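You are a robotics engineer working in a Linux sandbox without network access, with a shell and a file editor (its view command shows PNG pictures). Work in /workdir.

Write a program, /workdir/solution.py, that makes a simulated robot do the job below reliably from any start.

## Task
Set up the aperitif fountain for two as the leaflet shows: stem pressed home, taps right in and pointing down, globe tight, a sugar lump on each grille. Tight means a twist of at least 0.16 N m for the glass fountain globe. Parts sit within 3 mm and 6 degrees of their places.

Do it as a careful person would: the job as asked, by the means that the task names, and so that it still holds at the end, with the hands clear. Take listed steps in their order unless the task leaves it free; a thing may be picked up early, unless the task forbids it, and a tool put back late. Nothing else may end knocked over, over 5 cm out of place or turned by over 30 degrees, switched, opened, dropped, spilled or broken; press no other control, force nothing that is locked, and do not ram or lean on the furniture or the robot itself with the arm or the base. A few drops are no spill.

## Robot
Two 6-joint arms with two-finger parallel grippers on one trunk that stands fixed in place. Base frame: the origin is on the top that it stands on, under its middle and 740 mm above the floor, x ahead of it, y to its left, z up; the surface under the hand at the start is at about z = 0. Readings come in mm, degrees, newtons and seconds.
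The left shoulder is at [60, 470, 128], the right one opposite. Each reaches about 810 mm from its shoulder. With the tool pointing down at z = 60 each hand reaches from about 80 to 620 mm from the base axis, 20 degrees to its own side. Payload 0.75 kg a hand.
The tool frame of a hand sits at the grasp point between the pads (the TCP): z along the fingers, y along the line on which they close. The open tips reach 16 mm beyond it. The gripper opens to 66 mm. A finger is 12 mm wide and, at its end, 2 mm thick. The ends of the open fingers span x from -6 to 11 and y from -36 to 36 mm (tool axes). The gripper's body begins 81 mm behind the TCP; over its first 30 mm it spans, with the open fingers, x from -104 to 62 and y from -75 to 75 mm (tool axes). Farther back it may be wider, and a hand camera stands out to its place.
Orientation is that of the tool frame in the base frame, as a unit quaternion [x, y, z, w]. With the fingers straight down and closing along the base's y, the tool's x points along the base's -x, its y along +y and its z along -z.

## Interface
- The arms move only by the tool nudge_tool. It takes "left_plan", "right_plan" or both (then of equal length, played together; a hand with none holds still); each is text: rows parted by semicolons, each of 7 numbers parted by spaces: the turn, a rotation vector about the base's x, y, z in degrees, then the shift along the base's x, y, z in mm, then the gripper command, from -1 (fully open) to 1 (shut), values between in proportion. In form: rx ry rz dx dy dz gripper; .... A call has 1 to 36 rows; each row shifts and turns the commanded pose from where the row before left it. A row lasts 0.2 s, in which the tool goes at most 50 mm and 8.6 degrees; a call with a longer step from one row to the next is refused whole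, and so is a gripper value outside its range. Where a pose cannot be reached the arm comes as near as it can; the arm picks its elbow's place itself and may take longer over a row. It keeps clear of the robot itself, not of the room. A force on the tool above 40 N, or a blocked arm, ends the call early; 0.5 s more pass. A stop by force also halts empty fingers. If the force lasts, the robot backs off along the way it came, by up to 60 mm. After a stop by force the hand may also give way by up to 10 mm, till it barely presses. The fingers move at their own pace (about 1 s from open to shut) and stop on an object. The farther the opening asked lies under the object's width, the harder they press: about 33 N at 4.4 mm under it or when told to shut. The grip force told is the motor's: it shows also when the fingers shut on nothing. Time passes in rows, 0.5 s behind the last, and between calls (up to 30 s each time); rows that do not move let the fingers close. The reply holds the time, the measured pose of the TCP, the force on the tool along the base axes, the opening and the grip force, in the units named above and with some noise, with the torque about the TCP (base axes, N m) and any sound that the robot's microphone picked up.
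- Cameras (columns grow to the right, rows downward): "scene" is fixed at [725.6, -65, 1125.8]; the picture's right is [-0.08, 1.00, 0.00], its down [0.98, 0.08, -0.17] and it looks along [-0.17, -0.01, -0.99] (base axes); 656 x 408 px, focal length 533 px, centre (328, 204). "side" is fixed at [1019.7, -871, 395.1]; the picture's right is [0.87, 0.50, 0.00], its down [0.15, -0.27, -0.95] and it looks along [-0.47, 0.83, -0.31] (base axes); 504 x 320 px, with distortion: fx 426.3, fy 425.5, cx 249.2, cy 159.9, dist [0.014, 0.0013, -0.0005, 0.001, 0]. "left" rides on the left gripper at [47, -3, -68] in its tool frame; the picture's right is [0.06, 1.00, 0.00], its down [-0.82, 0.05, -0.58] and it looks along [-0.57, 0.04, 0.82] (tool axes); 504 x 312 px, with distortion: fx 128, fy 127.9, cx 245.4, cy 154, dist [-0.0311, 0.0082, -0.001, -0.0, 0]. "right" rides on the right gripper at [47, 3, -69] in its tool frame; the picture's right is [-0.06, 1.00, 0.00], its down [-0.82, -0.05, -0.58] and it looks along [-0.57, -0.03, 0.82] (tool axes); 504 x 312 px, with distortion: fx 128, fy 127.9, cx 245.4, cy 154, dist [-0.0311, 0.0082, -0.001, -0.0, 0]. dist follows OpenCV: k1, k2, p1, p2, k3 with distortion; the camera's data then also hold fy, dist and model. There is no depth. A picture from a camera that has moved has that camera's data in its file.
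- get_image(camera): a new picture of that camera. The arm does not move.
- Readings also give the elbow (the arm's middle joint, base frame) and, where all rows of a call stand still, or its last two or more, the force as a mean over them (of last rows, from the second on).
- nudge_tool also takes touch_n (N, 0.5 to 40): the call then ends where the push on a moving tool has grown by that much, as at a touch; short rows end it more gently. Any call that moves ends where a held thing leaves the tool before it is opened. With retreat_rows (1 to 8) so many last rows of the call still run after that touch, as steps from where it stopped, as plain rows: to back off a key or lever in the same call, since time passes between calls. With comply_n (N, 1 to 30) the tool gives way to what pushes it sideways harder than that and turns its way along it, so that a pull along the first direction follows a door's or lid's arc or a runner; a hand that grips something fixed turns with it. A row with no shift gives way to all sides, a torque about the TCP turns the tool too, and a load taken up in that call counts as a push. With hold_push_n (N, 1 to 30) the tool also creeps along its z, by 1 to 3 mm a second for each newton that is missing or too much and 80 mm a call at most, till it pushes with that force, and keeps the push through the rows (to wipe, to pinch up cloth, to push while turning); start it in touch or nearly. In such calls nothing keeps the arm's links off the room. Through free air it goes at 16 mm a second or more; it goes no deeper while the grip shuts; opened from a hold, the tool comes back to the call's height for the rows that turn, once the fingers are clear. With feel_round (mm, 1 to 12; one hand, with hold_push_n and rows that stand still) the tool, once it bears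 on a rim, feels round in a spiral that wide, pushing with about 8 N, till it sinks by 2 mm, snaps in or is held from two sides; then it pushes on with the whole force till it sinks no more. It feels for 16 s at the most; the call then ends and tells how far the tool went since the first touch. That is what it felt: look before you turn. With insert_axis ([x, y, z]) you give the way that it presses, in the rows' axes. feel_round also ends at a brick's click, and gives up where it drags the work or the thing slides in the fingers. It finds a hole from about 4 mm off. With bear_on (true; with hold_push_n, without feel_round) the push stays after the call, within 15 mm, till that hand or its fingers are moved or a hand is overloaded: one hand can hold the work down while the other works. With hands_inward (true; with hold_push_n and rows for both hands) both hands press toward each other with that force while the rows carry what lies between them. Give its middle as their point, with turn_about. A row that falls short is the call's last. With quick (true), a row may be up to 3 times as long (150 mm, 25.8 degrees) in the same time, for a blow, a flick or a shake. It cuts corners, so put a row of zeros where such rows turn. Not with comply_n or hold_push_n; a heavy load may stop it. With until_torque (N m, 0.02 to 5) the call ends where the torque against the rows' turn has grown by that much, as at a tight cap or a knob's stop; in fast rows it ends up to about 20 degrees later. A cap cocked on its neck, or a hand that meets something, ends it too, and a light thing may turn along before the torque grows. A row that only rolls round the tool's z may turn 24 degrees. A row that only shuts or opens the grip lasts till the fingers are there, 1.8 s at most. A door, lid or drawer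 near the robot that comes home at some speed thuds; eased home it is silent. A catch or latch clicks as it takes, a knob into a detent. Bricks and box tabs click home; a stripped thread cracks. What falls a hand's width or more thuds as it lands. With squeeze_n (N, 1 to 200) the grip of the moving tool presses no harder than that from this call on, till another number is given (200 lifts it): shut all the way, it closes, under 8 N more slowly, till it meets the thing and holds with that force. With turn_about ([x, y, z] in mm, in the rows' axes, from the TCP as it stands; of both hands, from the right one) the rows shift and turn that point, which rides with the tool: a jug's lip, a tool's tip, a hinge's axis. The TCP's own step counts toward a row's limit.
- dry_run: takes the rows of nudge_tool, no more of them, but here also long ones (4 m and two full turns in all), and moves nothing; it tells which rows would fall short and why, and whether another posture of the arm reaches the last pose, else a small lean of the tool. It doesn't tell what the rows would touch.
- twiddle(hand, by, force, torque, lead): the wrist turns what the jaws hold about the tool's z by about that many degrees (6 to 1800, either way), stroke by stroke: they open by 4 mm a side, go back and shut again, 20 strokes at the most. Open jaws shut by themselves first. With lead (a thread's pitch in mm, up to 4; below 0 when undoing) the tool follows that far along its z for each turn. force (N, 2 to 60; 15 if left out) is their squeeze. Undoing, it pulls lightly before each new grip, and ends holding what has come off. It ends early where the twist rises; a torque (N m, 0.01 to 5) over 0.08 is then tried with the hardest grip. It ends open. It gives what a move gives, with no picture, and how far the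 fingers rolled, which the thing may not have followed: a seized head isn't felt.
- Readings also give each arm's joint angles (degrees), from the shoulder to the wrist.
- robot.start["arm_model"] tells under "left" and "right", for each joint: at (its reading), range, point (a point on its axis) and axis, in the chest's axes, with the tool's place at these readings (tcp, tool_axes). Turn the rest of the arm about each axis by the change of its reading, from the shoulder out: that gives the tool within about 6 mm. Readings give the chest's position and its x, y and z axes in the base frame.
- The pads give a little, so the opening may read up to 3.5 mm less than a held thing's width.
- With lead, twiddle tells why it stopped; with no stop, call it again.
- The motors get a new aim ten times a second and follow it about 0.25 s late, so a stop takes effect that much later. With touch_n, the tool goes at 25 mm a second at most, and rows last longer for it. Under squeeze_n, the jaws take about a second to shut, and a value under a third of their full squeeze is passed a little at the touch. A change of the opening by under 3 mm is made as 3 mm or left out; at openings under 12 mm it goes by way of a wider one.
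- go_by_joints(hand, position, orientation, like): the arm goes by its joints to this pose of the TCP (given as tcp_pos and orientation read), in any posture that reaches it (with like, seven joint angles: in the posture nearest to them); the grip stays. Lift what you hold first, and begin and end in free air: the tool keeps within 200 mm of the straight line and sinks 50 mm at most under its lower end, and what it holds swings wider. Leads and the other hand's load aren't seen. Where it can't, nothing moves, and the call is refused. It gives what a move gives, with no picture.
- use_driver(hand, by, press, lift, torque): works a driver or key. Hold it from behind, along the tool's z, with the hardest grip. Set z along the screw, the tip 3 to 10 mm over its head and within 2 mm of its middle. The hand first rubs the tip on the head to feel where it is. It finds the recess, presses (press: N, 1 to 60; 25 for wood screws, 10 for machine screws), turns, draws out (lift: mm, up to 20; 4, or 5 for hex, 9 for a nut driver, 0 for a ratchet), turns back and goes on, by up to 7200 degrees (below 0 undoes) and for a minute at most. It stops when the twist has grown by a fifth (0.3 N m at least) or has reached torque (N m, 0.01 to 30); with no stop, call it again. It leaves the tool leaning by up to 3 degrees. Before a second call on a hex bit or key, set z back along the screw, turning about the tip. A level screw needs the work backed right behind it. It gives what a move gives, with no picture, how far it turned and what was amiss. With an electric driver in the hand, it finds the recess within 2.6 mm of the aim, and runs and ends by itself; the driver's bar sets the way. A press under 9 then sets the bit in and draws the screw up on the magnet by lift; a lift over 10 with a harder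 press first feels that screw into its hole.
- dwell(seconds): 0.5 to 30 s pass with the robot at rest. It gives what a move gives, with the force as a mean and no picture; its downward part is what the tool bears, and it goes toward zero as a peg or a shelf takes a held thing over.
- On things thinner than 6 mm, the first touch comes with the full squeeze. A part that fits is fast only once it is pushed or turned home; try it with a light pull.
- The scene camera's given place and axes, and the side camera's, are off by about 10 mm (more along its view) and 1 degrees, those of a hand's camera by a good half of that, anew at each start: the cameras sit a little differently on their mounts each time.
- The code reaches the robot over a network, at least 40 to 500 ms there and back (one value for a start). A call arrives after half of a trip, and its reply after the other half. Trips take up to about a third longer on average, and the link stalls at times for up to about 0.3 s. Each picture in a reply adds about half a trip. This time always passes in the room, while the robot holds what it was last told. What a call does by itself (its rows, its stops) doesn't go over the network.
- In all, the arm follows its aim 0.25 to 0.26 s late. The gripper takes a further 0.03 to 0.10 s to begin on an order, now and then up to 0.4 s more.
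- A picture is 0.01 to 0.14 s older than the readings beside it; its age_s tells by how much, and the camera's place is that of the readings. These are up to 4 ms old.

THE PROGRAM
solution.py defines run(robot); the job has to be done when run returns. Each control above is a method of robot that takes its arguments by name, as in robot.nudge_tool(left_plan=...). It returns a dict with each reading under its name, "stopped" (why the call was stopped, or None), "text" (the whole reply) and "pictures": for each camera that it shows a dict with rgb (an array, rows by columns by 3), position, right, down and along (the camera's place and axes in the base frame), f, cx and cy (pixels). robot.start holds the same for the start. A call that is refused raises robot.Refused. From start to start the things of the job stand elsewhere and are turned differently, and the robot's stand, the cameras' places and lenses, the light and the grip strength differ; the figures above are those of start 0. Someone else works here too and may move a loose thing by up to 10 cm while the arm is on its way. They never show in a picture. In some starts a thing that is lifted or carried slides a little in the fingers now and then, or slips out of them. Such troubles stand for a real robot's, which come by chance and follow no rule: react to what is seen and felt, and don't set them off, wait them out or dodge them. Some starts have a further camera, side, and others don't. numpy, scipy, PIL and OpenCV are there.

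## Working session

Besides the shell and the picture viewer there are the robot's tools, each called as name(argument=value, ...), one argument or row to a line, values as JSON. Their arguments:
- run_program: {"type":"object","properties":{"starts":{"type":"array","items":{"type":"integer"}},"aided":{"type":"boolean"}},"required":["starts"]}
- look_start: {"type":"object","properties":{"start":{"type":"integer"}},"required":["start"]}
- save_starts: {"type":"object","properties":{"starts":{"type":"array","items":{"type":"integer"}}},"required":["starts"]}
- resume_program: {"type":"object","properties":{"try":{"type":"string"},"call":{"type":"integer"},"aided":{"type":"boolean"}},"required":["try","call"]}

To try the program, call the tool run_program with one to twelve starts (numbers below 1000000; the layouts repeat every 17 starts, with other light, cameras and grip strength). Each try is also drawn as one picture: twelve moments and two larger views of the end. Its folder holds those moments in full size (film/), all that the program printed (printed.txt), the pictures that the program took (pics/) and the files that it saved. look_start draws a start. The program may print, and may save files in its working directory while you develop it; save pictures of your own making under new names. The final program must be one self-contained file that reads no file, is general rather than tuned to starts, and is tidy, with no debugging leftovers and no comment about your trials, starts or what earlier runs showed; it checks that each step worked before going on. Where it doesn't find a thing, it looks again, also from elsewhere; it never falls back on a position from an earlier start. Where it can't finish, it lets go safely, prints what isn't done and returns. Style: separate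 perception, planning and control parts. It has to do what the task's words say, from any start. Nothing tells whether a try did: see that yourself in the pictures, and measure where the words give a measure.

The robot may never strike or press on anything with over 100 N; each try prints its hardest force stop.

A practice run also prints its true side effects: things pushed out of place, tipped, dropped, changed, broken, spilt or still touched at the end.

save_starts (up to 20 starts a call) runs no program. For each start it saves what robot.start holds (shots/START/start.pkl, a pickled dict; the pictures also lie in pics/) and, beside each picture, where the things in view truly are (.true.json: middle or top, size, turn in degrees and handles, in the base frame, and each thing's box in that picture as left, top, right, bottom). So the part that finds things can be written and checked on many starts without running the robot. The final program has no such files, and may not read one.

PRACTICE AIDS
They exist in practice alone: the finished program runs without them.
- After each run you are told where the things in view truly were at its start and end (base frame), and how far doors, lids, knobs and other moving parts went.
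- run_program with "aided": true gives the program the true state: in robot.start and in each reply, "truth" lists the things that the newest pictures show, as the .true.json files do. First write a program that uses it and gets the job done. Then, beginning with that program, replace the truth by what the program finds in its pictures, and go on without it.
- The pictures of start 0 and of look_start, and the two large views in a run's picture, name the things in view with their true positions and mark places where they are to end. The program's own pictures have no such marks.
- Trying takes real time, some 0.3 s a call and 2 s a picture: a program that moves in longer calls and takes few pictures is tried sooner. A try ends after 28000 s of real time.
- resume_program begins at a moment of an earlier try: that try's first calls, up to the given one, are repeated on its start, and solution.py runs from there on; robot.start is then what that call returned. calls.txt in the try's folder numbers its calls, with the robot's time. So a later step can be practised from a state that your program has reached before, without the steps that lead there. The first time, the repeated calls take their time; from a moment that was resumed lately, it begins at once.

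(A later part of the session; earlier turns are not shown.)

```bash
cd /workdir && sed -n 255,325p src/12_job.py && cat src/04_parts2.py
```

```text
        hand.weight = 0
        hand.relax()
        part.reset(host, part.pose(), [1] * 3 + [2] * 3, shift(part.middle()))
        hand.set_jaws(opening_for(hand.tool.gap + 1, False))
        hand.back_off()

    def put_down(self, hand, part, goal=None):
        """Lays a held part down: in a pose, or else on any free spot."""
        if goal is None:
            goal, alike = plan_laying_down(self.room, hand.side, part)
            if goal is None:
                raise Trouble(f"there is no room for the {part.kind.name}")
            self.hold(hand, part, part.pose() @ alike)
        hand.travel(shift(25 * Z) @ goal @ inverse(part.local), 30)
        self.check_hold(hand, part)
        hand.glide(shift(7 * Z) @ goal @ inverse(part.local), 6)
        hand.press(shift(-6 * Z) @ goal @ inverse(part.local), Z, hand.pinch, 1.5)
        self.let_go(hand, part, self.room.landmark(part.middle()))
        part.inspected = False

    def line_up(self, hand, part, seat, height, aside=0, tolerance=0.7):
        fit = FITS[part.kind]
        weights = (np.eye(3) - 0.75 * np.outer(fit.way, fit.way)) @ inverse(seat.pose())[:3, :3]
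        hand.settle(seat.holding(part, height, aside), tolerance, apply(part.local, fit.tip), weights, 5)

    def watch(self, hand, part, seat, lines):
        """Brings the other hand's camera to see the mouth of a seat across some earlier lines of sight."""
        fit = FITS[part.kind]
        mouth = apply(seat.pose(), fit.tip + fit.way * (fit.depth + 8))
        own = mouth - place(self.room.cameras[hand.side].pose())
        lines.append(self.view(OTHER[hand.side], mouth, 115, [seat.way(), (lines or [own])[-1]], keep_off=22, but=part))

    def measure(self, hand, part, seat, lines):
        """Sees a held part and the plinth with both hands' cameras, if need be from elsewhere."""
        for left in (2, 1, 0):
            pictures = self.check_hold(hand, part, across=True)
            missing = [body for body in (part, self.plinth) if not any(picture.shows(body) for picture in pictures)]
            if not missing:
                return
            if not left:
                raise Trouble(f"the {missing[0].kind.name} is not where it should be")
            self.watch(hand, part, seat, lines)

    def insert(self, hand, part, seat):
        """Tries places round the likeliest one till a part goes into its seat; tells whether it snapped in."""
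        fit, lines = FITS[part.kind], []
        hand.travel(seat.holding(part, fit.depth + HOVER), 30)
        self.check_hold(hand, part)
        hand.glide(seat.holding(part, fit.depth + 11))
        for count, peck in enumerate(apply(frame(np.zeros(3), fit.way, Y), self.PECKS)):
            if count % 4 == 0:
                self.watch(hand, part, seat, lines)
            if count == 0:
                self.measure(hand, part, seat, lines)
                self.line_up(hand, part, seat, fit.depth + 5, tolerance=1.2)
            self.measure(hand, part, seat, lines)
            self.line_up(hand, part, seat, fit.depth + 3, peck)
            hand.press(seat.holding(part, fit.inside - 1.5, peck), seat.way(), apply(part.local, fit.tip), fit.probe, lead=2)
            if seat.height(part) < fit.inside:
                if fit.loose:
                    self.centre(hand, part, seat, lines)
                elif self.press_home(hand, part, seat):
                    return True
                elif fit.deep:
                    hand.relax()
                    self.measure(hand, part, seat, lines)
                if seat.height(part) < fit.thread + 4 and norm(seat.aside(part)) < 3.5:
                    return False
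            hand.relax()
            hand.glide(seat.holding(part, fit.depth + 7), 4)
            self.jolted(seat)


SLAB, SOCKET_TOP, RING_X, BOARD_TOP = 19.5, 38.0, 70.0, 8.0
HEAD_END, HEAD_TOP, TAP_HEIGHT, BARREL_X = 22.0, 155.8, 144.0, 48.0


def plinth_shape():
    shape = Shape(2.0).prism(rounded(250, 120, (45, 29)), 0, SLAB).box(33.8, 27.4, SLAB, SOCKET_TOP)
    shape.mouth(rectangle(21, 15), shift(Z * SOCKET_TOP))
    for side in (1, -1):
        shape.turned([(0, SLAB), (28.8, SLAB), (28.1, 24.4), (0, 24.4)], shift(X * side * RING_X))
        shape.mouth(circle(25.1, 40), shift([side * RING_X, 0, 24.4]))
    return shape


def board_shape(side):
    """The board for the stem (side 1) or for the globe (side -1) with the holders on it."""
    shape = Shape(3.0).box(290, 270, 0, BOARD_TOP).box(9.5, 19.6, BOARD_TOP, 29, shift([-36.7 * side, -25, 0]))
    for x in (20, 90):
        shape.turned([(11, BOARD_TOP), (11, 22), (0, 22)], shift([x * side, -25, 0]))
    if side > 0:
        return shape.box(34, 28, BOARD_TOP, 21.5, shift([-30, 70, 0]))
    return shape.turned([(26, BOARD_TOP), (26, 13.7), (0, 13.7)], shift(65 * Y))


def leaflet_shape():
    """The leaning card, from the middle of its lower edge; x points out of its face."""
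    shape = Shape(8.0, bevels=apply(turn(Y, -27), SPOKES)).box(4, 420, 0, 297, turn(Y, -27) @ shift(-2 * X))
    return shape.solid([(x, y, z) for y in (-210, 210) for x, z in ((-5, 0), (-140, 262), (-195, 0))], opaque=False)


def stem_shape():
    shape = Shape(1.5).box(20, 13.4, 2, 18.2).box(2 * HEAD_END, 24.8, 132.2, HEAD_TOP)
    shape.turned([(0, 18.2), (17, 18.2), (17, 22.4), (7.5, 30.3), (8, 40), (12.4, 55.2), (7.15, 86.6),
                  (7.25, 100), (7.05, 117.5), (12, 132.2)]).turned([(5, HEAD_TOP), (5, 167), (0, 167)])
    for side in (1, -1):
        shape.mouth(rectangle(11.7, 11.7), frame([side * HEAD_END, 0, TAP_HEIGHT], side * X, Z))
    return shape


def glass_shape():
    """Its tint changes at the edge of the foot, in the bowl's wall, round the bowl's bottom, and at both edges of the brim."""
    shape = Shape(1.5, shade=1, glassy=True)
    shape.turned([(0, 0), (24, 0), (24, 4), (9.4, 14.8), (20.3, 30), (25.8, 61), (25.9, 82), (0, 82)], opaque=False)
    shape.surface([(0, 0), (24, 0), (24, 4), (8, 15.5)]).surface([(8, 15.5), (17.6, 30.5), (23.2, 61), (24, 72), (25.3, 82)])
    return shape.surface([(9.3, 23.9), (8.3, 22), (9.3, 20.1)]).surface([(25.9, 81.9), (25.9, 82), (23.5, 82), (23.5, 81.9)])


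def grille_shape():
    shape = Shape(1.5).turned([(0, 0), (20, 0), (20, 7), (29.2, 7), (29.2, 10)])
    return shape.wall(27.8, 29.2, 10, 16, opaque=False).surface([(29.2, 10), (29.2, 16), (27.8, 16)])


def tap_shape():
    """From the face of its collar, with x along the pipe."""
    pipe, barrel = frame(np.zeros(3), X, Y), shift(X * BARREL_X)
    shape = Shape(1.0).box(10, 10, -17.3, 0, pipe).turned([(0, 0), (8.8, 0), (8.8, 2.2), (5.65, 2.2), (5.65, 39)], pipe)
    shape.turned([(0, -20.7), (3, -20.7), (4.7, -8.7), (10, -8.7), (10, 12.3), (0, 12.3)], barrel)
    return shape.mouth(circle(6, 16), barrel @ shift(12.3 * Z))


def key_shape():
    shape = Shape(1.0).box(27.4, 4.6, 21, 29.5)
    return shape.turned([(0, 0), (2.7, 0), (4, 2), (4, 15.5), (8, 15.5), (8, 17), (7, 17), (7, 30), (0, 30)])


def globe_shape():
    """Its foot can be seen through the glass and through the collar."""
    shape = Shape(2.0).turned([(0, 0), (19, 0), (19, 14), (0, 14)]).mouth(circle(5.5, 16), shift(14 * Z))
    shape.turned([(19, 14), (34.8, 22.7), (46.3, 36.2), (50, 51.8), (46.3, 67.5), (37, 78.7), (28, 86)], opaque=False)
    shape.turned([(0, 86), (28, 86), (28, 104), (0, 104)], opaque=False).wall(24, 27, 86, 104, opaque=True)
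    return shape.mouth(circle(23.3, 40), shift(104 * Z))


@dataclasses.dataclass
class Pinch:
    """A place where the pads can shut on a thing."""
    middle: np.ndarray
    axis: np.ndarray            # along which they shut
    width: float
    cost: float = 0
    roll: tuple = (0, 0, 0)     # the axis of a round piece


def around(middle, axis, first, width, cost, angles):
    """Pinches across a round piece, with the closing axis turned from the first by some angles."""
    return [Pinch(middle, apply(turn(axis, angle), first), width, cost, axis) for angle in angles]


HALF_TURN, ROUND = turn(Z, [0, 180]), turn(Z, np.arange(0, 360, 15))

PLINTH = Kind("plinth", plinth_shape(), "pale", 0.33, pinches=[Pinch(32 * Z, X, 33.8), Pinch(32 * Z, Y, 27.4)])
BOARDS = (Kind("stem board", board_shape(1), "blue"), Kind("globe board", board_shape(-1), "blue"))
LEAFLET = Kind("leaflet", leaflet_shape(), "pale")
STEM = Kind("stem", stem_shape(), "pale", 0.35, [Y], [X, Z], alike=HALF_TURN,
            pinches=around(101 * Z, Z, X, 14.4, 0, range(0, 180, 15)) + [Pinch(144 * Z, X, 44, 0.7), Pinch(144 * Z, Y, 24.8, 0.7)])
GLASS = Kind("glass", glass_shape(), "green", 0.22, [Z], [leaning(15), X], [Pinch(69 * Z, Y, 51.7)], ROUND)
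GRILLE = Kind("grille", grille_shape(), "pale", 0.42, [Z], [leaning(17)], [Pinch(12 * Z, Y, 58.4)], ROUND)
LUMP = Kind("sugar lump", Shape(1.5).box(27, 18, -5.8, 5.8), "pale", 0.45, [Z], [Y, X],
            [Pinch(3.5 * Z, Y, 18), Pinch(3.5 * Z, X, 27, 0.2)], turn([0 * Z, X, Y, Z], 180))
TAP = Kind("tap", tap_shape(), "brass", 0.35, [Y, -Y, leaning(15)], [Z, -Z],
           around(23 * X, X, Y, 11.3, 0.2, range(0, 180, 15))
           + [pinch for angle in range(-45, 46, 15) for pinch in around([BARREL_X, 0, 1.5], Z, Y, 20, (angle / 42) ** 2, [angle])])
KEY = Kind("key", key_shape(), "dark", 0.33, [[0.3, 1, 0], [-0.3, 1, 0]], [Z, Y, -Z], alike=HALF_TURN,
           pinches=around(24 * Z, Z, Y, 14, 0, (-15, 0, 15)) + [Pinch(25.2 * Z, X, 27.4, 0.3)] + around(8 * Z, Z, Y, 8, 2, range(0, 180, 30)))
GLOBE = Kind("globe", globe_shape(), "green", 0.42, [Z, leaning(55)], [leaning(103), leaning(113)], [Pinch(96 * Z, Y, 56)], ROUND)
FLAT = (PLINTH, *BOARDS)


@dataclasses.dataclass
class Fit:
    """How a kind of part is handled and goes into its seat."""
    way: np.ndarray     # out of the seat, in the part's axes
    tip: np.ndarray     # the point that goes in first
    depth: float        # how far it goes in
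    inside: float       # how near to home it has to get to be surely past the seat's mouth
    play: float         # how far off the middle it can sit there
    probe: float        # the push with which it seeks the mouth, in N
    force: float        # the most push with which it goes home, in N
    squeeze: float      # in N
    weight: float       # in N
    thread: float = 0   # the last part of the way, which it has to be screwed
    beyond: float = 5   # how far past home the hand may press

    @property
    def deep(self):
        return self.depth > 10

    @property
    def loose(self):
        return self.play > 1


FITS = {STEM: Fit(Z, 2 * Z, 16, 12.5, 0.3, 4.5, 30, 200, 1.5),
        GLASS: Fit(Z, 0 * Z, 5, 2.5, 0.8, 3, 1.5, 18, 0.8),
        GRILLE: Fit(Z, 0 * Z, 7, 3.5, 1.5, 1.5, 1.5, 15, 0.3),
        LUMP: Fit(Z, -5.8 * Z, 3, 3.5, 1.5, 1.5, 0, 8, 0),
        TAP: Fit(X, -17.3 * X, 17.3, 13.5, 0.5, 3, 6, 200, 0.4, beyond=1.6),
        KEY: Fit(Z, 0 * Z, 15.5, 12, 0.4, 3, 12, 200, 0.1),
        GLOBE: Fit(Z, 0 * Z, 11, 8, 0.3, 1.5, 1.5, 200, 2, thread=6),
        PLINTH: Fit(Z, 0 * Z, 0, 0, 0, 0, 0, 200, 6)}
TIGHT = 0.2     # the twist that makes the globe tight with some to spare, in N m


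@dataclasses.dataclass(eq=False)
class Seat:
    """A place for a kind of part on the thing that takes it."""
    kind: Kind
    host: object
    local: np.ndarray
    unscrewed: float = 0    # how much of the way is still to be screwed
    part: object = None     # the part that is in it
    done: bool = False      # whether that has been seen to sit right
    mendings: int = 0       # how often it had to be put right

    def pose(self):
        return self.host.pose() @ self.local

    def way(self):
        """The direction out of it."""
        return self.pose()[:3, :3] @ FITS[self.kind].way

    def offset(self, part):
        """Where the tip of a part is from its place, in the seat's axes."""
        tip = FITS[self.kind].tip
        return apply(inverse(self.pose()) @ part.pose(), tip) - tip

    def height(self, part):
        """How far a part still has to go in."""
        return self.offset(part) @ FITS[self.kind].way

    def aside(self, part):
        return self.offset(part) - self.height(part) * FITS[self.kind].way

    def holds(self, part):
        """Whether a part sits within the limits of the task, leaving aside what has to be screwed.

        Till it has been put right twice, it has to be well within them.
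        """
        share = 0.76 if self.mendings < 3 else 1
        off = distance(part.pose(), self.pose())[1] if self.kind.alike is not ROUND else angle_between(part.pose()[:3, 2], self.way())
        return norm(self.aside(part)) < 3 * share and self.height(part) - self.unscrewed < 2 * share and off < 6 * share

    def rests_on(self, other):
        """Whether its part stands on that of another seat."""
        return self.host is other.host and norm((place(self.local) - place(other.local))[:2]) < 1 and self.local[2, 3] > other.local[2, 3]

    def holding(self, part, height, aside=0):
        """The TCP that holds a part, as it lies in the fingers, at some height before its place."""
        return self.pose() @ shift(FITS[self.kind].way * height + aside) @ inverse(part.local)


# The leaflet's steps in their order: the part, the kind of thing that takes it, and its places on each of those.
STEPS = ((STEM, PLINTH, [shift(20.3 * Z)]),
         (GLASS, PLINTH, shift([[RING_X, 0, SLAB], [-RING_X, 0, SLAB]])),
         (GRILLE, PLINTH, shift([[RING_X, 0, 94.5], [-RING_X, 0, 94.5]])),
         (LUMP, PLINTH, shift([[RING_X, 0, 110], [-RING_X, 0, 110]])),
         (TAP, STEM, HALF_TURN @ shift([HEAD_END, 0, TAP_HEIGHT])),
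         (KEY, TAP, [shift([BARREL_X, 0, -3.2])]),
         (GLOBE, STEM, [shift(HEAD_TOP * Z)]))
```

```bash
cd /workdir && grep -n "def stroke" -A62 src_ctx12/12_job.py | head -80; sed -n 325,335p src/12_job.py; grep -n "stroke" runs/032_start10/trace.txt | head -30; grep -n "stroke" runs/032_start11/trace.txt | head -40
```

```text
361:    def stroke(self, hand, seat, start, sweep, limits=None):
362-        """Turns a hand clockwise about a seat, till the twist passes the limit of a piece of the way.
363-
364-        Gives the twists that were read, and the postures that lead back.
365-        """
366-        axis = seat.pose()
367-        arc = hand.postures(turn_about(place(axis), axis[:3, 2], -np.arange(0, sweep + 1, 3.0)) @ start)
368-        twists = []
369-        for first in range(1, len(arc) - 2, 3):
370-            hand.follow(arc[first:first + 3], 18, free=False)
371-            twists.append(hand.reply[hand.side + "_ft_torque"][2])
372-            if limits is not None and len(twists) > 1 and np.all(twists[-2:] > limits[len(twists) - 2:len(twists)]):
373-                break
374-        hand.relax()
375-        return np.array(twists), arc[3 * len(twists)::-1]
376-
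377-    def screw(self, globe, seat):
378-        """Turns the globe down its stud, stroke by stroke, till it resists with more than the twist asked for."""
379-        at, choices = seat.pose() @ shift(3 * Z), grips(GLOBE)
380-        plans = {side: plan_stroke(Space(self.room, side, [globe], alone=True), at, choices.poses, 0 * Z, choices.costs) for side in SIDES}
381-        side = max(SIDES, key=lambda side: plans[side][1])
382-        hand, (grip, sweep) = self.hands[side], plans[side]
383-        if sweep < 27:
384-            raise Trouble("no hand can turn the globe")
385-        self.park(OTHER[side])
386-        hand.opening = Tool.OPEN
387-        hand.travel(at @ grip @ shift(-BACK_OFF * Z))
388-        self.room.suspect.append(Space(self.room, side).swept(turn_about(place(at), Z, -np.arange(0, sweep + 1, 12)) @ at @ grip))
389-        with contextlib.suppress(Trouble):
390-            self.view(OTHER[side], apply(at, 10 * Z), 150, [Z], keep_off=22, but=globe)
391-        self.room.suspect.clear()
392-        free, turned, tight = [], 0, False
393-        while not tight and turned < 2200:
394-            self.plinth.loosen([1, 1, 0, 0, 0, 1])
395-            globe.loosen([0.2, 0.2, 1, 0.2, 0.2, 0])
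396-            for camera in SIDES:
397-                self.look(camera)
398-            start = seat.pose() @ shift(Z * seat.height(globe)) @ grip
399-            hand.glide(start, 25)
400-            hand.settle(start, 1.5)
401-            if free:
402-                hand.set_jaws(0, 13 + max(0, turned - 1250) / 40)
403-            limits = np.quantile(free, 0.3, 0) + TIGHT if free else None
404-            twists, way_back = self.stroke(hand, seat, start, sweep, limits)
405-            hand.set_jaws(Tool.OPEN)
406-            hand.follow(way_back, 30)
407-            turned += 9 * len(twists) * bool(free)
408-            tight = bool(free) and np.all(twists[-2:] > limits[len(twists) - 2:len(twists)]) and (seat.height(globe) < 2 or turned > 1000)
409-            if len(twists) == sweep // 9:
410-                free.append(twists)
411-        hand.back_off()
412-        if not tight:
413-            raise Trouble("the globe does not get tight")
414-
415-
416-class Job(Worker):
417-    """Does the steps of the leaflet in their order, checks each, and mends what goes wrong."""
418-
419-    MOST_TROUBLES, MOST_MENDINGS, MOST_DRAGS = 16, 4, 4
420-
421-    def __init__(self, robot):
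422-        super().__init__(robot)
423-        self.plinth_placed = self.reviewed = False
            self.jolted(seat)
        raise Trouble(f"the {part.kind.name} does not go in")

    def centre(self, hand, part, seat, lines):
        """Holds a part that nothing guides just over the middle of its seat."""
        hand.relax()
        for _ in range(4):
            self.measure(hand, part, seat, lines)
            if norm(seat.aside(part)) < 0.7 and seat.height(part) < 2.5:
                break
            self.line_up(hand, part, seat, 1.2, tolerance=0.5)
818:stroke 712 [0.15 0.14 0.13 0.07] h 4.54 [486.0, -32.0, 234.0] -171.00 [488.0, -31.0, 19.0] -72.00
832:stroke 732 [0.09 0.06 0.06 0.02 0.03 0.06 0.08 0.09] h 5.60 [486.0, -31.0, 233.0] 154.00 [488.0, -31.0, 19.0] -72.00
839:stroke 747 [0.13 0.11 0.   0.07 0.05 0.08 0.11 0.07] h 5.52 [486.0, -31.0, 233.0] 154.00 [488.0, -31.0, 19.0] -72.00
846:stroke 762 [0.13 0.1  0.07 0.06 0.08 0.1  0.1  0.1 ] h 5.49 [488.0, -30.0, 233.0] 81.00 [488.0, -31.0, 19.0] -72.00
853:stroke 777 [0.12 0.14 0.08 0.03 0.08 0.   0.08 0.09] h 5.00 [489.0, -31.0, 233.0] 11.00 [488.0, -31.0, 19.0] -72.00
860:stroke 793 [0.11 0.07 0.09 0.02 0.05 0.12 0.14 0.12] h 4.67 [488.0, -33.0, 232.0] -62.00 [488.0, -31.0, 19.0] -72.00
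867:stroke 810 [0.09 0.14 0.08 0.01 0.07 0.1  0.11 0.06] h 4.43 [487.0, -32.0, 232.0] -132.00 [488.0, -31.0, 19.0] -72.00
874:stroke 827 [0.09 0.09 0.09 0.05 0.05 0.13 0.1  0.12] h 4.15 [486.0, -31.0, 232.0] 154.00 [488.0, -31.0, 19.0] -72.00
881:stroke 842 [0.06 0.13 0.06 0.05 0.08 0.1  0.14 0.09] h 3.81 [488.0, -30.0, 231.0] 84.00 [488.0, -31.0, 19.0] -72.00
888:stroke 857 [0.14 0.14 0.09 0.02 0.01 0.12 0.13 0.12] h 3.38 [489.0, -31.0, 231.0] 12.00 [488.0, -31.0, 19.0] -72.00
895:stroke 876 [0.13 0.09 0.09 0.08 0.04 0.09 0.13 0.12] h 2.95 [488.0, -33.0, 231.0] -60.00 [488.0, -31.0, 19.0] -72.00
902:stroke 892 [0.1  0.1  0.09 0.01 0.09 0.12 0.15 0.13] h 2.75 [487.0, -32.0, 230.0] -133.00 [488.0, -31.0, 19.0] -72.00
909:stroke 907 [0.09 0.14 0.09 0.03 0.08 0.09 0.1  0.1 ] h 2.40 [486.0, -31.0, 230.0] 155.00 [487.0, -31.0, 19.0] -72.00
916:stroke 923 [0.15 0.11 0.07 0.04 0.05 0.09 0.12 0.1 ] h 2.15 [488.0, -30.0, 230.0] 84.00 [487.0, -31.0, 19.0] -72.00
923:stroke 938 [0.09 0.11 0.06 0.05 0.08 0.1  0.12 0.13] h 1.74 [489.0, -31.0, 229.0] 14.00 [487.0, -31.0, 19.0] -72.00
930:stroke 957 [0.1  0.12 0.08 0.04 0.06 0.09 0.13 0.09] h 1.49 [488.0, -33.0, 229.0] -55.00 [487.0, -31.0, 19.0] -72.00
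937:stroke 974 [0.15 0.12 0.27 0.18 0.28 0.4 ] h 0.94 [487.0, -33.0, 229.0] -127.00 [487.0, -31.0, 19.0] -72.00
944:stroke 986 [0.22 0.27 0.4  0.35] h 0.73 [486.0, -32.0, 228.0] -171.00 [487.0, -31.0, 19.0] -72.00
804:stroke 685 [0.14 0.14 0.12 0.05] h 4.56 [484.0, 25.0, 234.0] 120.00 [485.0, 24.0, 19.0] -112.00
823:stroke 712 [0.06 0.01 0.02 0.01 0.05 0.07 0.09 0.12] h 6.26 [485.0, 26.0, 233.0] 83.00 [485.0, 24.0, 19.0] -112.00
830:stroke 727 [0.1  0.06 0.05 0.08 0.08 0.09 0.11 0.15] h 6.25 [485.0, 26.0, 233.0] 83.00 [485.0, 24.0, 19.0] -112.00
837:stroke 742 [0.07 0.08 0.03 0.07 0.1  0.09 0.1  0.11] h 5.80 [487.0, 25.0, 233.0] 10.00 [485.0, 24.0, 19.0] -112.00
844:stroke 757 [0.11 0.12 0.03 0.09 0.08 0.11 0.13 0.14] h 5.43 [486.0, 23.0, 233.0] -62.00 [485.0, 24.0, 19.0] -112.00
851:stroke 773 [0.1  0.05 0.06 0.08 0.08 0.11 0.11 0.15] h 5.12 [484.0, 23.0, 232.0] -133.00 [485.0, 24.0, 19.0] -112.00
858:stroke 789 [0.1  0.08 0.04 0.05 0.07 0.13 0.1  0.15] h 4.71 [484.0, 25.0, 232.0] 163.00 [485.0, 24.0, 19.0] -112.00
865:stroke 804 [0.05 0.09 0.04 0.08 0.13 0.08 0.11 0.11] h 4.36 [485.0, 26.0, 232.0] 90.00 [485.0, 24.0, 19.0] -112.00
872:stroke 819 [0.05 0.08 0.04 0.07 0.13 0.09 0.09 0.14] h 4.03 [487.0, 25.0, 231.0] 18.00 [485.0, 24.0, 19.0] -112.00
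879:stroke 834 [0.1  0.11 0.07 0.1  0.11 0.11 0.08 0.13] h 3.71 [486.0, 23.0, 231.0] -54.00 [485.0, 24.0, 19.0] -112.00
886:stroke 852 [0.1  0.08 0.03 0.07 0.11 0.15 0.15 0.13] h 3.39 [484.0, 23.0, 231.0] -126.00 [485.0, 24.0, 19.0] -112.00
893:stroke 867 [0.11 0.09 0.08 0.08 0.1  0.13 0.15 0.09] h 3.07 [484.0, 25.0, 230.0] 162.00 [485.0, 24.0, 19.0] -112.00
900:stroke 883 [0.09 0.04 0.02 0.1  0.08 0.1  0.08 0.14] h 2.66 [485.0, 26.0, 230.0] 91.00 [485.0, 24.0, 19.0] -112.00
907:stroke 898 [0.1  0.05 0.04 0.09 0.04 0.1  0.09 0.12] h 2.27 [487.0, 25.0, 230.0] 19.00 [485.0, 24.0, 19.0] -112.00
914:stroke 913 [0.09 0.07 0.09 0.05 0.11 0.11 0.11 0.11] h 1.86 [486.0, 23.0, 229.0] -54.00 [485.0, 24.0, 19.0] -112.00
921:stroke 928 [0.11 0.08 0.01 0.11 0.08 0.1  0.12 0.09] h 1.55 [484.0, 23.0, 229.0] -127.00 [485.0, 24.0, 19.0] -112.00
928:stroke 941 [0.12 0.14 0.23 0.26 0.38 0.4 ] h 1.25 [484.0, 25.0, 229.0] 162.00 [485.0, 24.0, 19.0] -112.00
935:stroke 952 [0.55 0.42] h 1.06 [483.0, 26.0, 228.0] 119.00 [484.0, 24.0, 19.0] -113.00
```

```bash
cd /workdir && cat src/10_grasp.py | sed -n 1,270p
```

```text
PAD_X = 2.0         # the middle of the pads along the tool's x
HOVER = 19.0        # how far before the mouth of its seat a carried part first stops
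BACK_OFF = 38.0     # how far behind a grip the open hand begins and ends


def opening_for(width, taking=True):
    return min(width + (15 if taking else 8), Tool.OPEN)


@dataclasses.dataclass
class Grips:
    """Ways to take a thing, one in each row of the arrays, in the thing's axes."""
    poses: np.ndarray   # of the TCP
    widths: np.ndarray
    middles: np.ndarray
    rolls: np.ndarray   # the axis of the round piece that is held, else zero
    costs: np.ndarray

    def __getitem__(self, rows):
        return Grips(*(column[rows] for column in vars(self).values()))


@functools.cache
def grips(kind):
    """All grips in which the gripper touches a thing only with its pads."""
    turns = (turn(Z, [0, 180])[:, None] @ turn(Y, np.arange(0, 360, 10))).reshape(-1, 4, 4)
    found = []
    for pinch, depth in itertools.product(kind.pinches, (3, 8, 13) if kind is KEY else (3, 7, 11)):
        poses = frame(pinch.middle, pinch.axis, Z if abs(pinch.axis[2]) < 0.7 else X) @ turn(X, 90) @ turns @ shift([-PAD_X, 0, -depth])
        for gap, back, needed in ((pinch.width + 3.5, 0, 0), *((opening_for(pinch.width), back, 1.5) for back in (0, 10, 22))):
            balls = gripper_balls(gap)
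            room = kind.shape.clearance(apply(poses @ shift(-back * Z), balls[:, :3])) - balls[:, 3]
            poses = poses[np.all(room > needed + (balls[:, 4] > 2) * 3, 1)]
        found.extend((pose, pinch.width, pinch.middle, pinch.roll, pinch.cost + (depth - 3) ** 2 / 130) for pose in poses)
    return Grips(*(np.array(column) for column in zip(*found)))


def stop_costs(space, tools, width, way, taking, least_slack, limit):
    """The cost of taking or leaving a thing at each of some tool poses; way is the thing's shift from or to there."""
    opening, costs = opening_for(width, taking), np.full(tools.shape[:-2], np.inf)
    balls = gripper_balls(opening)
    chosen = (tools[..., 2, :3] @ balls[:, :3].T + tools[..., 2, 3:] - balls[:, 3] - balls[:, 4]).min(-1) > least_slack
    joints = space.postures(np.stack([tools[chosen], tools[chosen] @ shift(-BACK_OFF * Z), shift(way) @ tools[chosen]]))
    strain, slack = np.max(space.strain(joints) * [[1], [0.7], [0.7]], 0), np.full(chosen.sum(), 7.0)
    there, behind, under_way = joints
    for postures, gap in ((there, opening), ((2 * there + behind) / 3, opening), (behind, opening), (under_way, width)):
        hopeful = (strain < np.broadcast_to(limit, costs.shape)[chosen]) & (slack > least_slack)
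        slack = np.where(hopeful, slack, -np.inf)
        slack[hopeful] = np.minimum(slack[hopeful], space.slack(postures[hopeful], gap, most=7))
    costs[chosen] = np.where(slack > least_slack, strain + np.square((7 - slack) / 6) + 0.6 * np.maximum(-slack, 0), np.inf)
    return costs


def grip_costs(space, kind, choices, poses, way, taking, limit):
    """The costs of a stop for each grip, each pose of the thing, and each of its alike axes; a limit goes for each grip."""
    tools = poses[:, None] @ kind.alike @ choices.poses[:, None, None]
    costs, limit = np.full(tools.shape[:-2], np.inf), np.broadcast_to(limit, len(tools))
    for width in np.unique(choices.widths):
        rows = (choices.widths == width) & (limit > 0)
        costs[rows] = stop_costs(space, tools[rows], width, way, taking, -3.5 if taking else 0, limit[rows, None, None])
    return costs


def blindness(kind, in_tool):
    """A cost for holding a thing so that the hand's camera does not look toward its tip."""
    return np.clip((angle_between(apply(in_tool, FITS[kind].tip) - EYE, GAZE) - 36) / 10, 0, 1.5)


@dataclasses.dataclass
class Transfer:
    """How one hand takes a thing to a goal. The thing's axes are first changed to alike ones."""
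    cost: float
    side: str = None
    alike: np.ndarray = None
    grip: np.ndarray = None     # the TCP in the thing's axes
    middle: np.ndarray = None   # the point between the pads, in the tool's axes
    roll: np.ndarray = None     # the axis about which the thing can roll between the pads, in its own axes
    width: float = None
    opening: float = None       # of the fingers before they shut
    goal: np.ndarray = None
    lift: np.ndarray = None     # the thing's first shift
    detour: bool = False        # whether the goal is only a stop on the way to a seat


def plan_transfer(space, kind, pose, goal, way, lift, limit, loose):
    """The best way for one arm to take a thing, loose or in a seat, from its pose to a goal, which it nears from way."""
    choices = grips(kind)
    costs = choices.costs + blindness(kind, inverse(choices.poses))
    taking = grip_costs(space, kind, choices, pose[None], lift, loose, limit - costs)[:, 0]
    costs = costs + taking.min(1)
    leaving = grip_costs(space, kind, choices, goal[None], way, False, np.where(costs < limit, min(limit, 99) - costs, 0))[:, 0]
    costs = costs + leaving.min(1)
    row = costs.argmin()
    if not costs[row] < limit:
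        return Transfer(limit)
    grip, turned = choices[row], kind.alike[leaving[row].argmin()]
    return Transfer(costs[row], space.side, kind.alike[taking[row].argmin()] @ inverse(turned), turned @ grip.poses,
                    apply(inverse(grip.poses), grip.middles), apply(turned, grip.rolls), grip.widths,
                    opening_for(grip.widths, loose), goal, lift)


def plan_either(room, part, goal, way, lift=45 * Z, limit=np.inf, loose=True):
    """The best transfer of a part to a goal, by either hand."""
    best = Transfer(limit)
    for side in SIDES:
        plan = plan_transfer(Space(room, side, [part], alone=True), part.kind, part.pose(), goal, way, lift, best.cost, loose)
        best = plan if plan.side else best
    return best


def approach(seat):
    return seat.way() * (FITS[seat.kind].depth + HOVER)


def plan_leaving(room, side, part, goals, way):
    """The best of some goals for a part as it lies in a hand: the cost, the goal, and the part's alike axes for it."""
    kind, space = part.kind, Space(room, side, alone=True)
    costs = stop_costs(space, goals[:, None] @ kind.alike @ inverse(part.local), space.tool.gap + 1, way, False, -1, 99)
    if len(goals) > 1:
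        costs += angle_between((goals[:, None] @ kind.alike)[..., 2, :3], part.pose()[2, :3]) / 40
    goal, alike = np.unravel_index(costs.argmin(), costs.shape)
    return costs.min(), goals[goal], inverse(kind.alike[alike])


def free_spots(room, part):
    """Spots on the table or a board with room for a part, spread over what the arms reach."""
    grid = GRID[::3, ::3]
    grid = grid + Z * room.ground(grid)[..., None]
    free = (grid[..., 0] > 200) & (grid[..., 0] < room.front - 60)
    free &= cv2.morphologyEx(grid[..., 2], cv2.MORPH_GRADIENT, disc(1)) == 0
    for shape, pose in room.clutter + [(body.shape, body.pose()) for body in room.bodies if body is not part and body.known]:
        for height in (7, 35):
            free[free] = shape.clearance(apply(inverse(pose), grid[free] + height * Z)) > 6
    roomy = 3 * CELL * cv2.distanceTransform(free.astype(np.uint8), cv2.DIST_L2, 5) - part.shape.radius
    merit = np.minimum(roomy, 40) + 3 * np.minimum(roomy, 8)
    spots = []
    for x, y, side in [(*wish, side) for wish in ((450, 330), (370, 130), (340, 30), (520, 200), (340, 250)) for side in (1, -1)]:
        spots.append(grid.reshape(-1, 3)[(merit - norm(grid - [x, side * y, 0]) / 5).argmax()])
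        merit[norm(grid - spots[-1]) < 45] = -np.inf
    return np.array(spots)


def plan_laying_down(room, side, part):
    """A pose on a free spot for a held part, firmly lying if that can be, and the part's alike axes for it."""
    spots = shift(free_spots(room, part))[:, None]
    for ups in (part.kind.rests, part.kind.ups, [part.pose()[2, :3]]):
        goals = (spots @ lying_poses(part.kind, 20, ups)).reshape(-1, 4, 4)
        cost, goal, alike = plan_leaving(room, side, part, goals, 25 * Z)
        if cost < 12:
            return goal, alike
    return None, None


def plan_detour(room, part, seat, limit):
    """A transfer that lays a part down elsewhere or otherwise, so that a hand can then take it to a seat.

    Where one such stop will not do, any stop that changes how the part lies serves as a beginning.
    """
    kind, choices, spaces = part.kind, grips(part.kind), [Space(room, side, [part], alone=True) for side in SIDES]

    def ends(pose, way, taking):
        return [choices.costs + grip_costs(space, kind, choices, pose[None], way, taking, 8).min((1, 2)) for space in spaces]

    def leg(known_ends, rests, way, taking):
        best = np.full(len(rests), np.inf)
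        for space, costs in zip(spaces, known_ends):
            rows = np.flatnonzero(costs < 8)
            rows = np.random.default_rng(0).permutation(rows)[:500]
            more = grip_costs(space, kind, choices[rows], rests, way, taking, 8).min(2, initial=np.inf)
            best = np.minimum(best, (costs[rows, None] + more).min(0, initial=np.inf))
        return best

    first, last = ends(part.pose(), 45 * Z, True), ends(seat.pose(), approach(seat), False)
    spots, best = sorted(free_spots(room, part), key=lambda spot: norm(spot - part.middle())), (limit, None)
    for count, (ups, spot) in enumerate(itertools.product((kind.rests, [part.pose()[2, :3]]), spots)):
        rests = shift(spot) @ lying_poses(kind, 36, ups)
        costs = leg(first, rests, 25 * Z, False)
        hopeful = costs < best[0]
        costs[hopeful] += np.minimum(leg(last, rests[hopeful], 45 * Z, True), 30 + 10 * (ups is not kind.rests))
        best = min(best, (costs.min(), rests[costs.argmin()]), key=lambda stop: stop[0])
        if best[1] is not None and best[0] < 3 + count / 2:
            break
    if best[1] is None:
        return Transfer(limit)
    return dataclasses.replace(plan_either(room, part, best[1], 25 * Z), cost=best[0], detour=True)


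def plan_pairing(room, parts, seats):
    """Pairs parts with seats so that all can get there, if need be by a detour; gives the easiest pair and its transfer."""
    plans = {(part, seat): plan_either(room, part, seat.pose(), approach(seat)) for part in parts for seat in seats}
    hard = {pair for pair, plan in plans.items() if plan.cost > 6}

    def cost(pair):
        return 6 if pair in hard else min(plans[pair].cost + 2 * plans[pair].detour, 60)

    while True:
        pairs = min((list(zip(order, seats)) for order in itertools.permutations(parts, len(seats))), key=lambda pairs: sum(map(cost, pairs)))
        unsettled = [pair for pair in pairs if pair in hard]
        if not unsettled:
            return *min(pairs, key=cost), plans[min(pairs, key=cost)]
        hard.remove(unsettled[0])
        detour = plan_detour(room, *unsettled[0], plans[unsettled[0]].cost - 2)
        plans[unsettled[0]] = detour if detour.side else plans[unsettled[0]]


def awkwardness(room, poses):
    """How hard it is for the arms to work at the two ends of the plinth, for each of some poses of it."""
    bearings = np.arange(-110, 111, 20)
    slants = turn(Z, bearings)[:, None] @ turn(Y, [200, 212, 226]) @ HALF_TURN[:, None, None]
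    tools = (HALF_TURN @ shift([RING_X, 0, 135]))[:, None, None, None] @ slants
    past_the_stem = np.square(np.maximum(np.abs(bearings) - 90, 0) / 20)[:, None]
    ends = []
    for side in SIDES:
        space = Space(room, side, [body for body in room.bodies if body.kind is not LEAFLET], alone=True)
        joints = space.postures(poses[:, None, None, None, None] @ tools)
        strain = space.strain(joints) + past_the_stem
        chosen = strain <= np.minimum(np.partition(strain.min(2), 2, axis=2)[:, :, None, 2:3], 6)
        strain[chosen] += np.square(np.maximum(7 - space.slack(joints[chosen], 30, most=7), 0) / 4)
        ends.append(np.minimum(np.where(chosen, strain, np.inf).min((2, 3)), 6).mean(2))
    left, right = ends
    return np.minimum((left + right[:, ::-1]).min(1), np.minimum(left, right).sum(1) + 3.5)


def plan_plinth(room, plinth):
    """A transfer that slides the plinth, as little as will do, to where the arms work well on it; None if it may stay."""
    steps = np.array(list(itertools.product(range(-120, 21, 20), range(-80, 81, 20), [0], [0], [0], range(-90, 91, 15))), float)
    outline = np.column_stack([rounded(250, 120, (45, 29)), np.full(28, 4)])
    rim = np.vstack([along(a, b, 8) for a, b in zip(outline, np.roll(outline, 1, 0))])
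    obstacles = Space(room, "left", [plinth], alone=True).obstacles

    def clearance(step):
        points = apply(nudged(plinth.pose(), step), np.vstack([rim, rim + 14 * Z]))
        return min(shape.clearance(apply(inverse(pose), points)).min() for shape, pose in obstacles)

    wanted = min(clearance(np.zeros(6)) - 1, 10)
    steps = np.array([step for step in steps if all(clearance(share * step) > wanted for share in np.linspace(1, 0, 7)[:-1])])
    goals = nudged(plinth.pose(), steps)
    costs = awkwardness(room, goals) + 0.6 * steps.any(1) + norm(steps) / 120
    least, best = costs[~steps.any(1)][0], None
    for i in np.argsort(costs)[:200]:
        if costs[i] < least:
            plan = plan_either(room, plinth, goals[i], 0 * Z, 0 * Z, min(2 * (least - costs[i]), 7))
            least, best = (costs[i] + plan.cost / 2, plan) if plan.side else (least, best)
    return best


def plan_stroke(space, pose, choices, way, costs=0):
    """The longest turn, clockwise about the z of a pose, that one of some grips on the globe allows; it comes from way.

    Gives that grip as it is at the beginning, and the angle.
    """
    step, count = 6, 60
    turned = turn(Z, -step * np.arange(count)) @ choices[:, None]
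    joints = space.postures(pose @ turned)
    good = space.strain(joints) < 1.3
    good[good] = space.slack(joints[good], Tool.OPEN) > 5
    onward = good & np.roll(good, -1, 1) & (np.abs(np.roll(joints, -1, 1) - joints).max(2) < 3 * step)
    runs = np.cumprod([np.roll(onward, -i, 1) for i in range(20)], 0)
    strains = np.minimum(space.strain(joints), 9)
    merit = sum(run * (1 - 0.4 * np.roll(strains, -i, 1)) for i, run in enumerate(runs))
    merit -= 8 * np.reshape(costs, (-1, 1)) + stop_costs(space, pose @ turned, grips(GLOBE).widths[0], way, True, 0, 9)
    row, first = np.unravel_index(merit.argmax(), merit.shape)
    return turned[row, first], step * runs[:, row, first].sum() * np.isfinite(merit.max())
```

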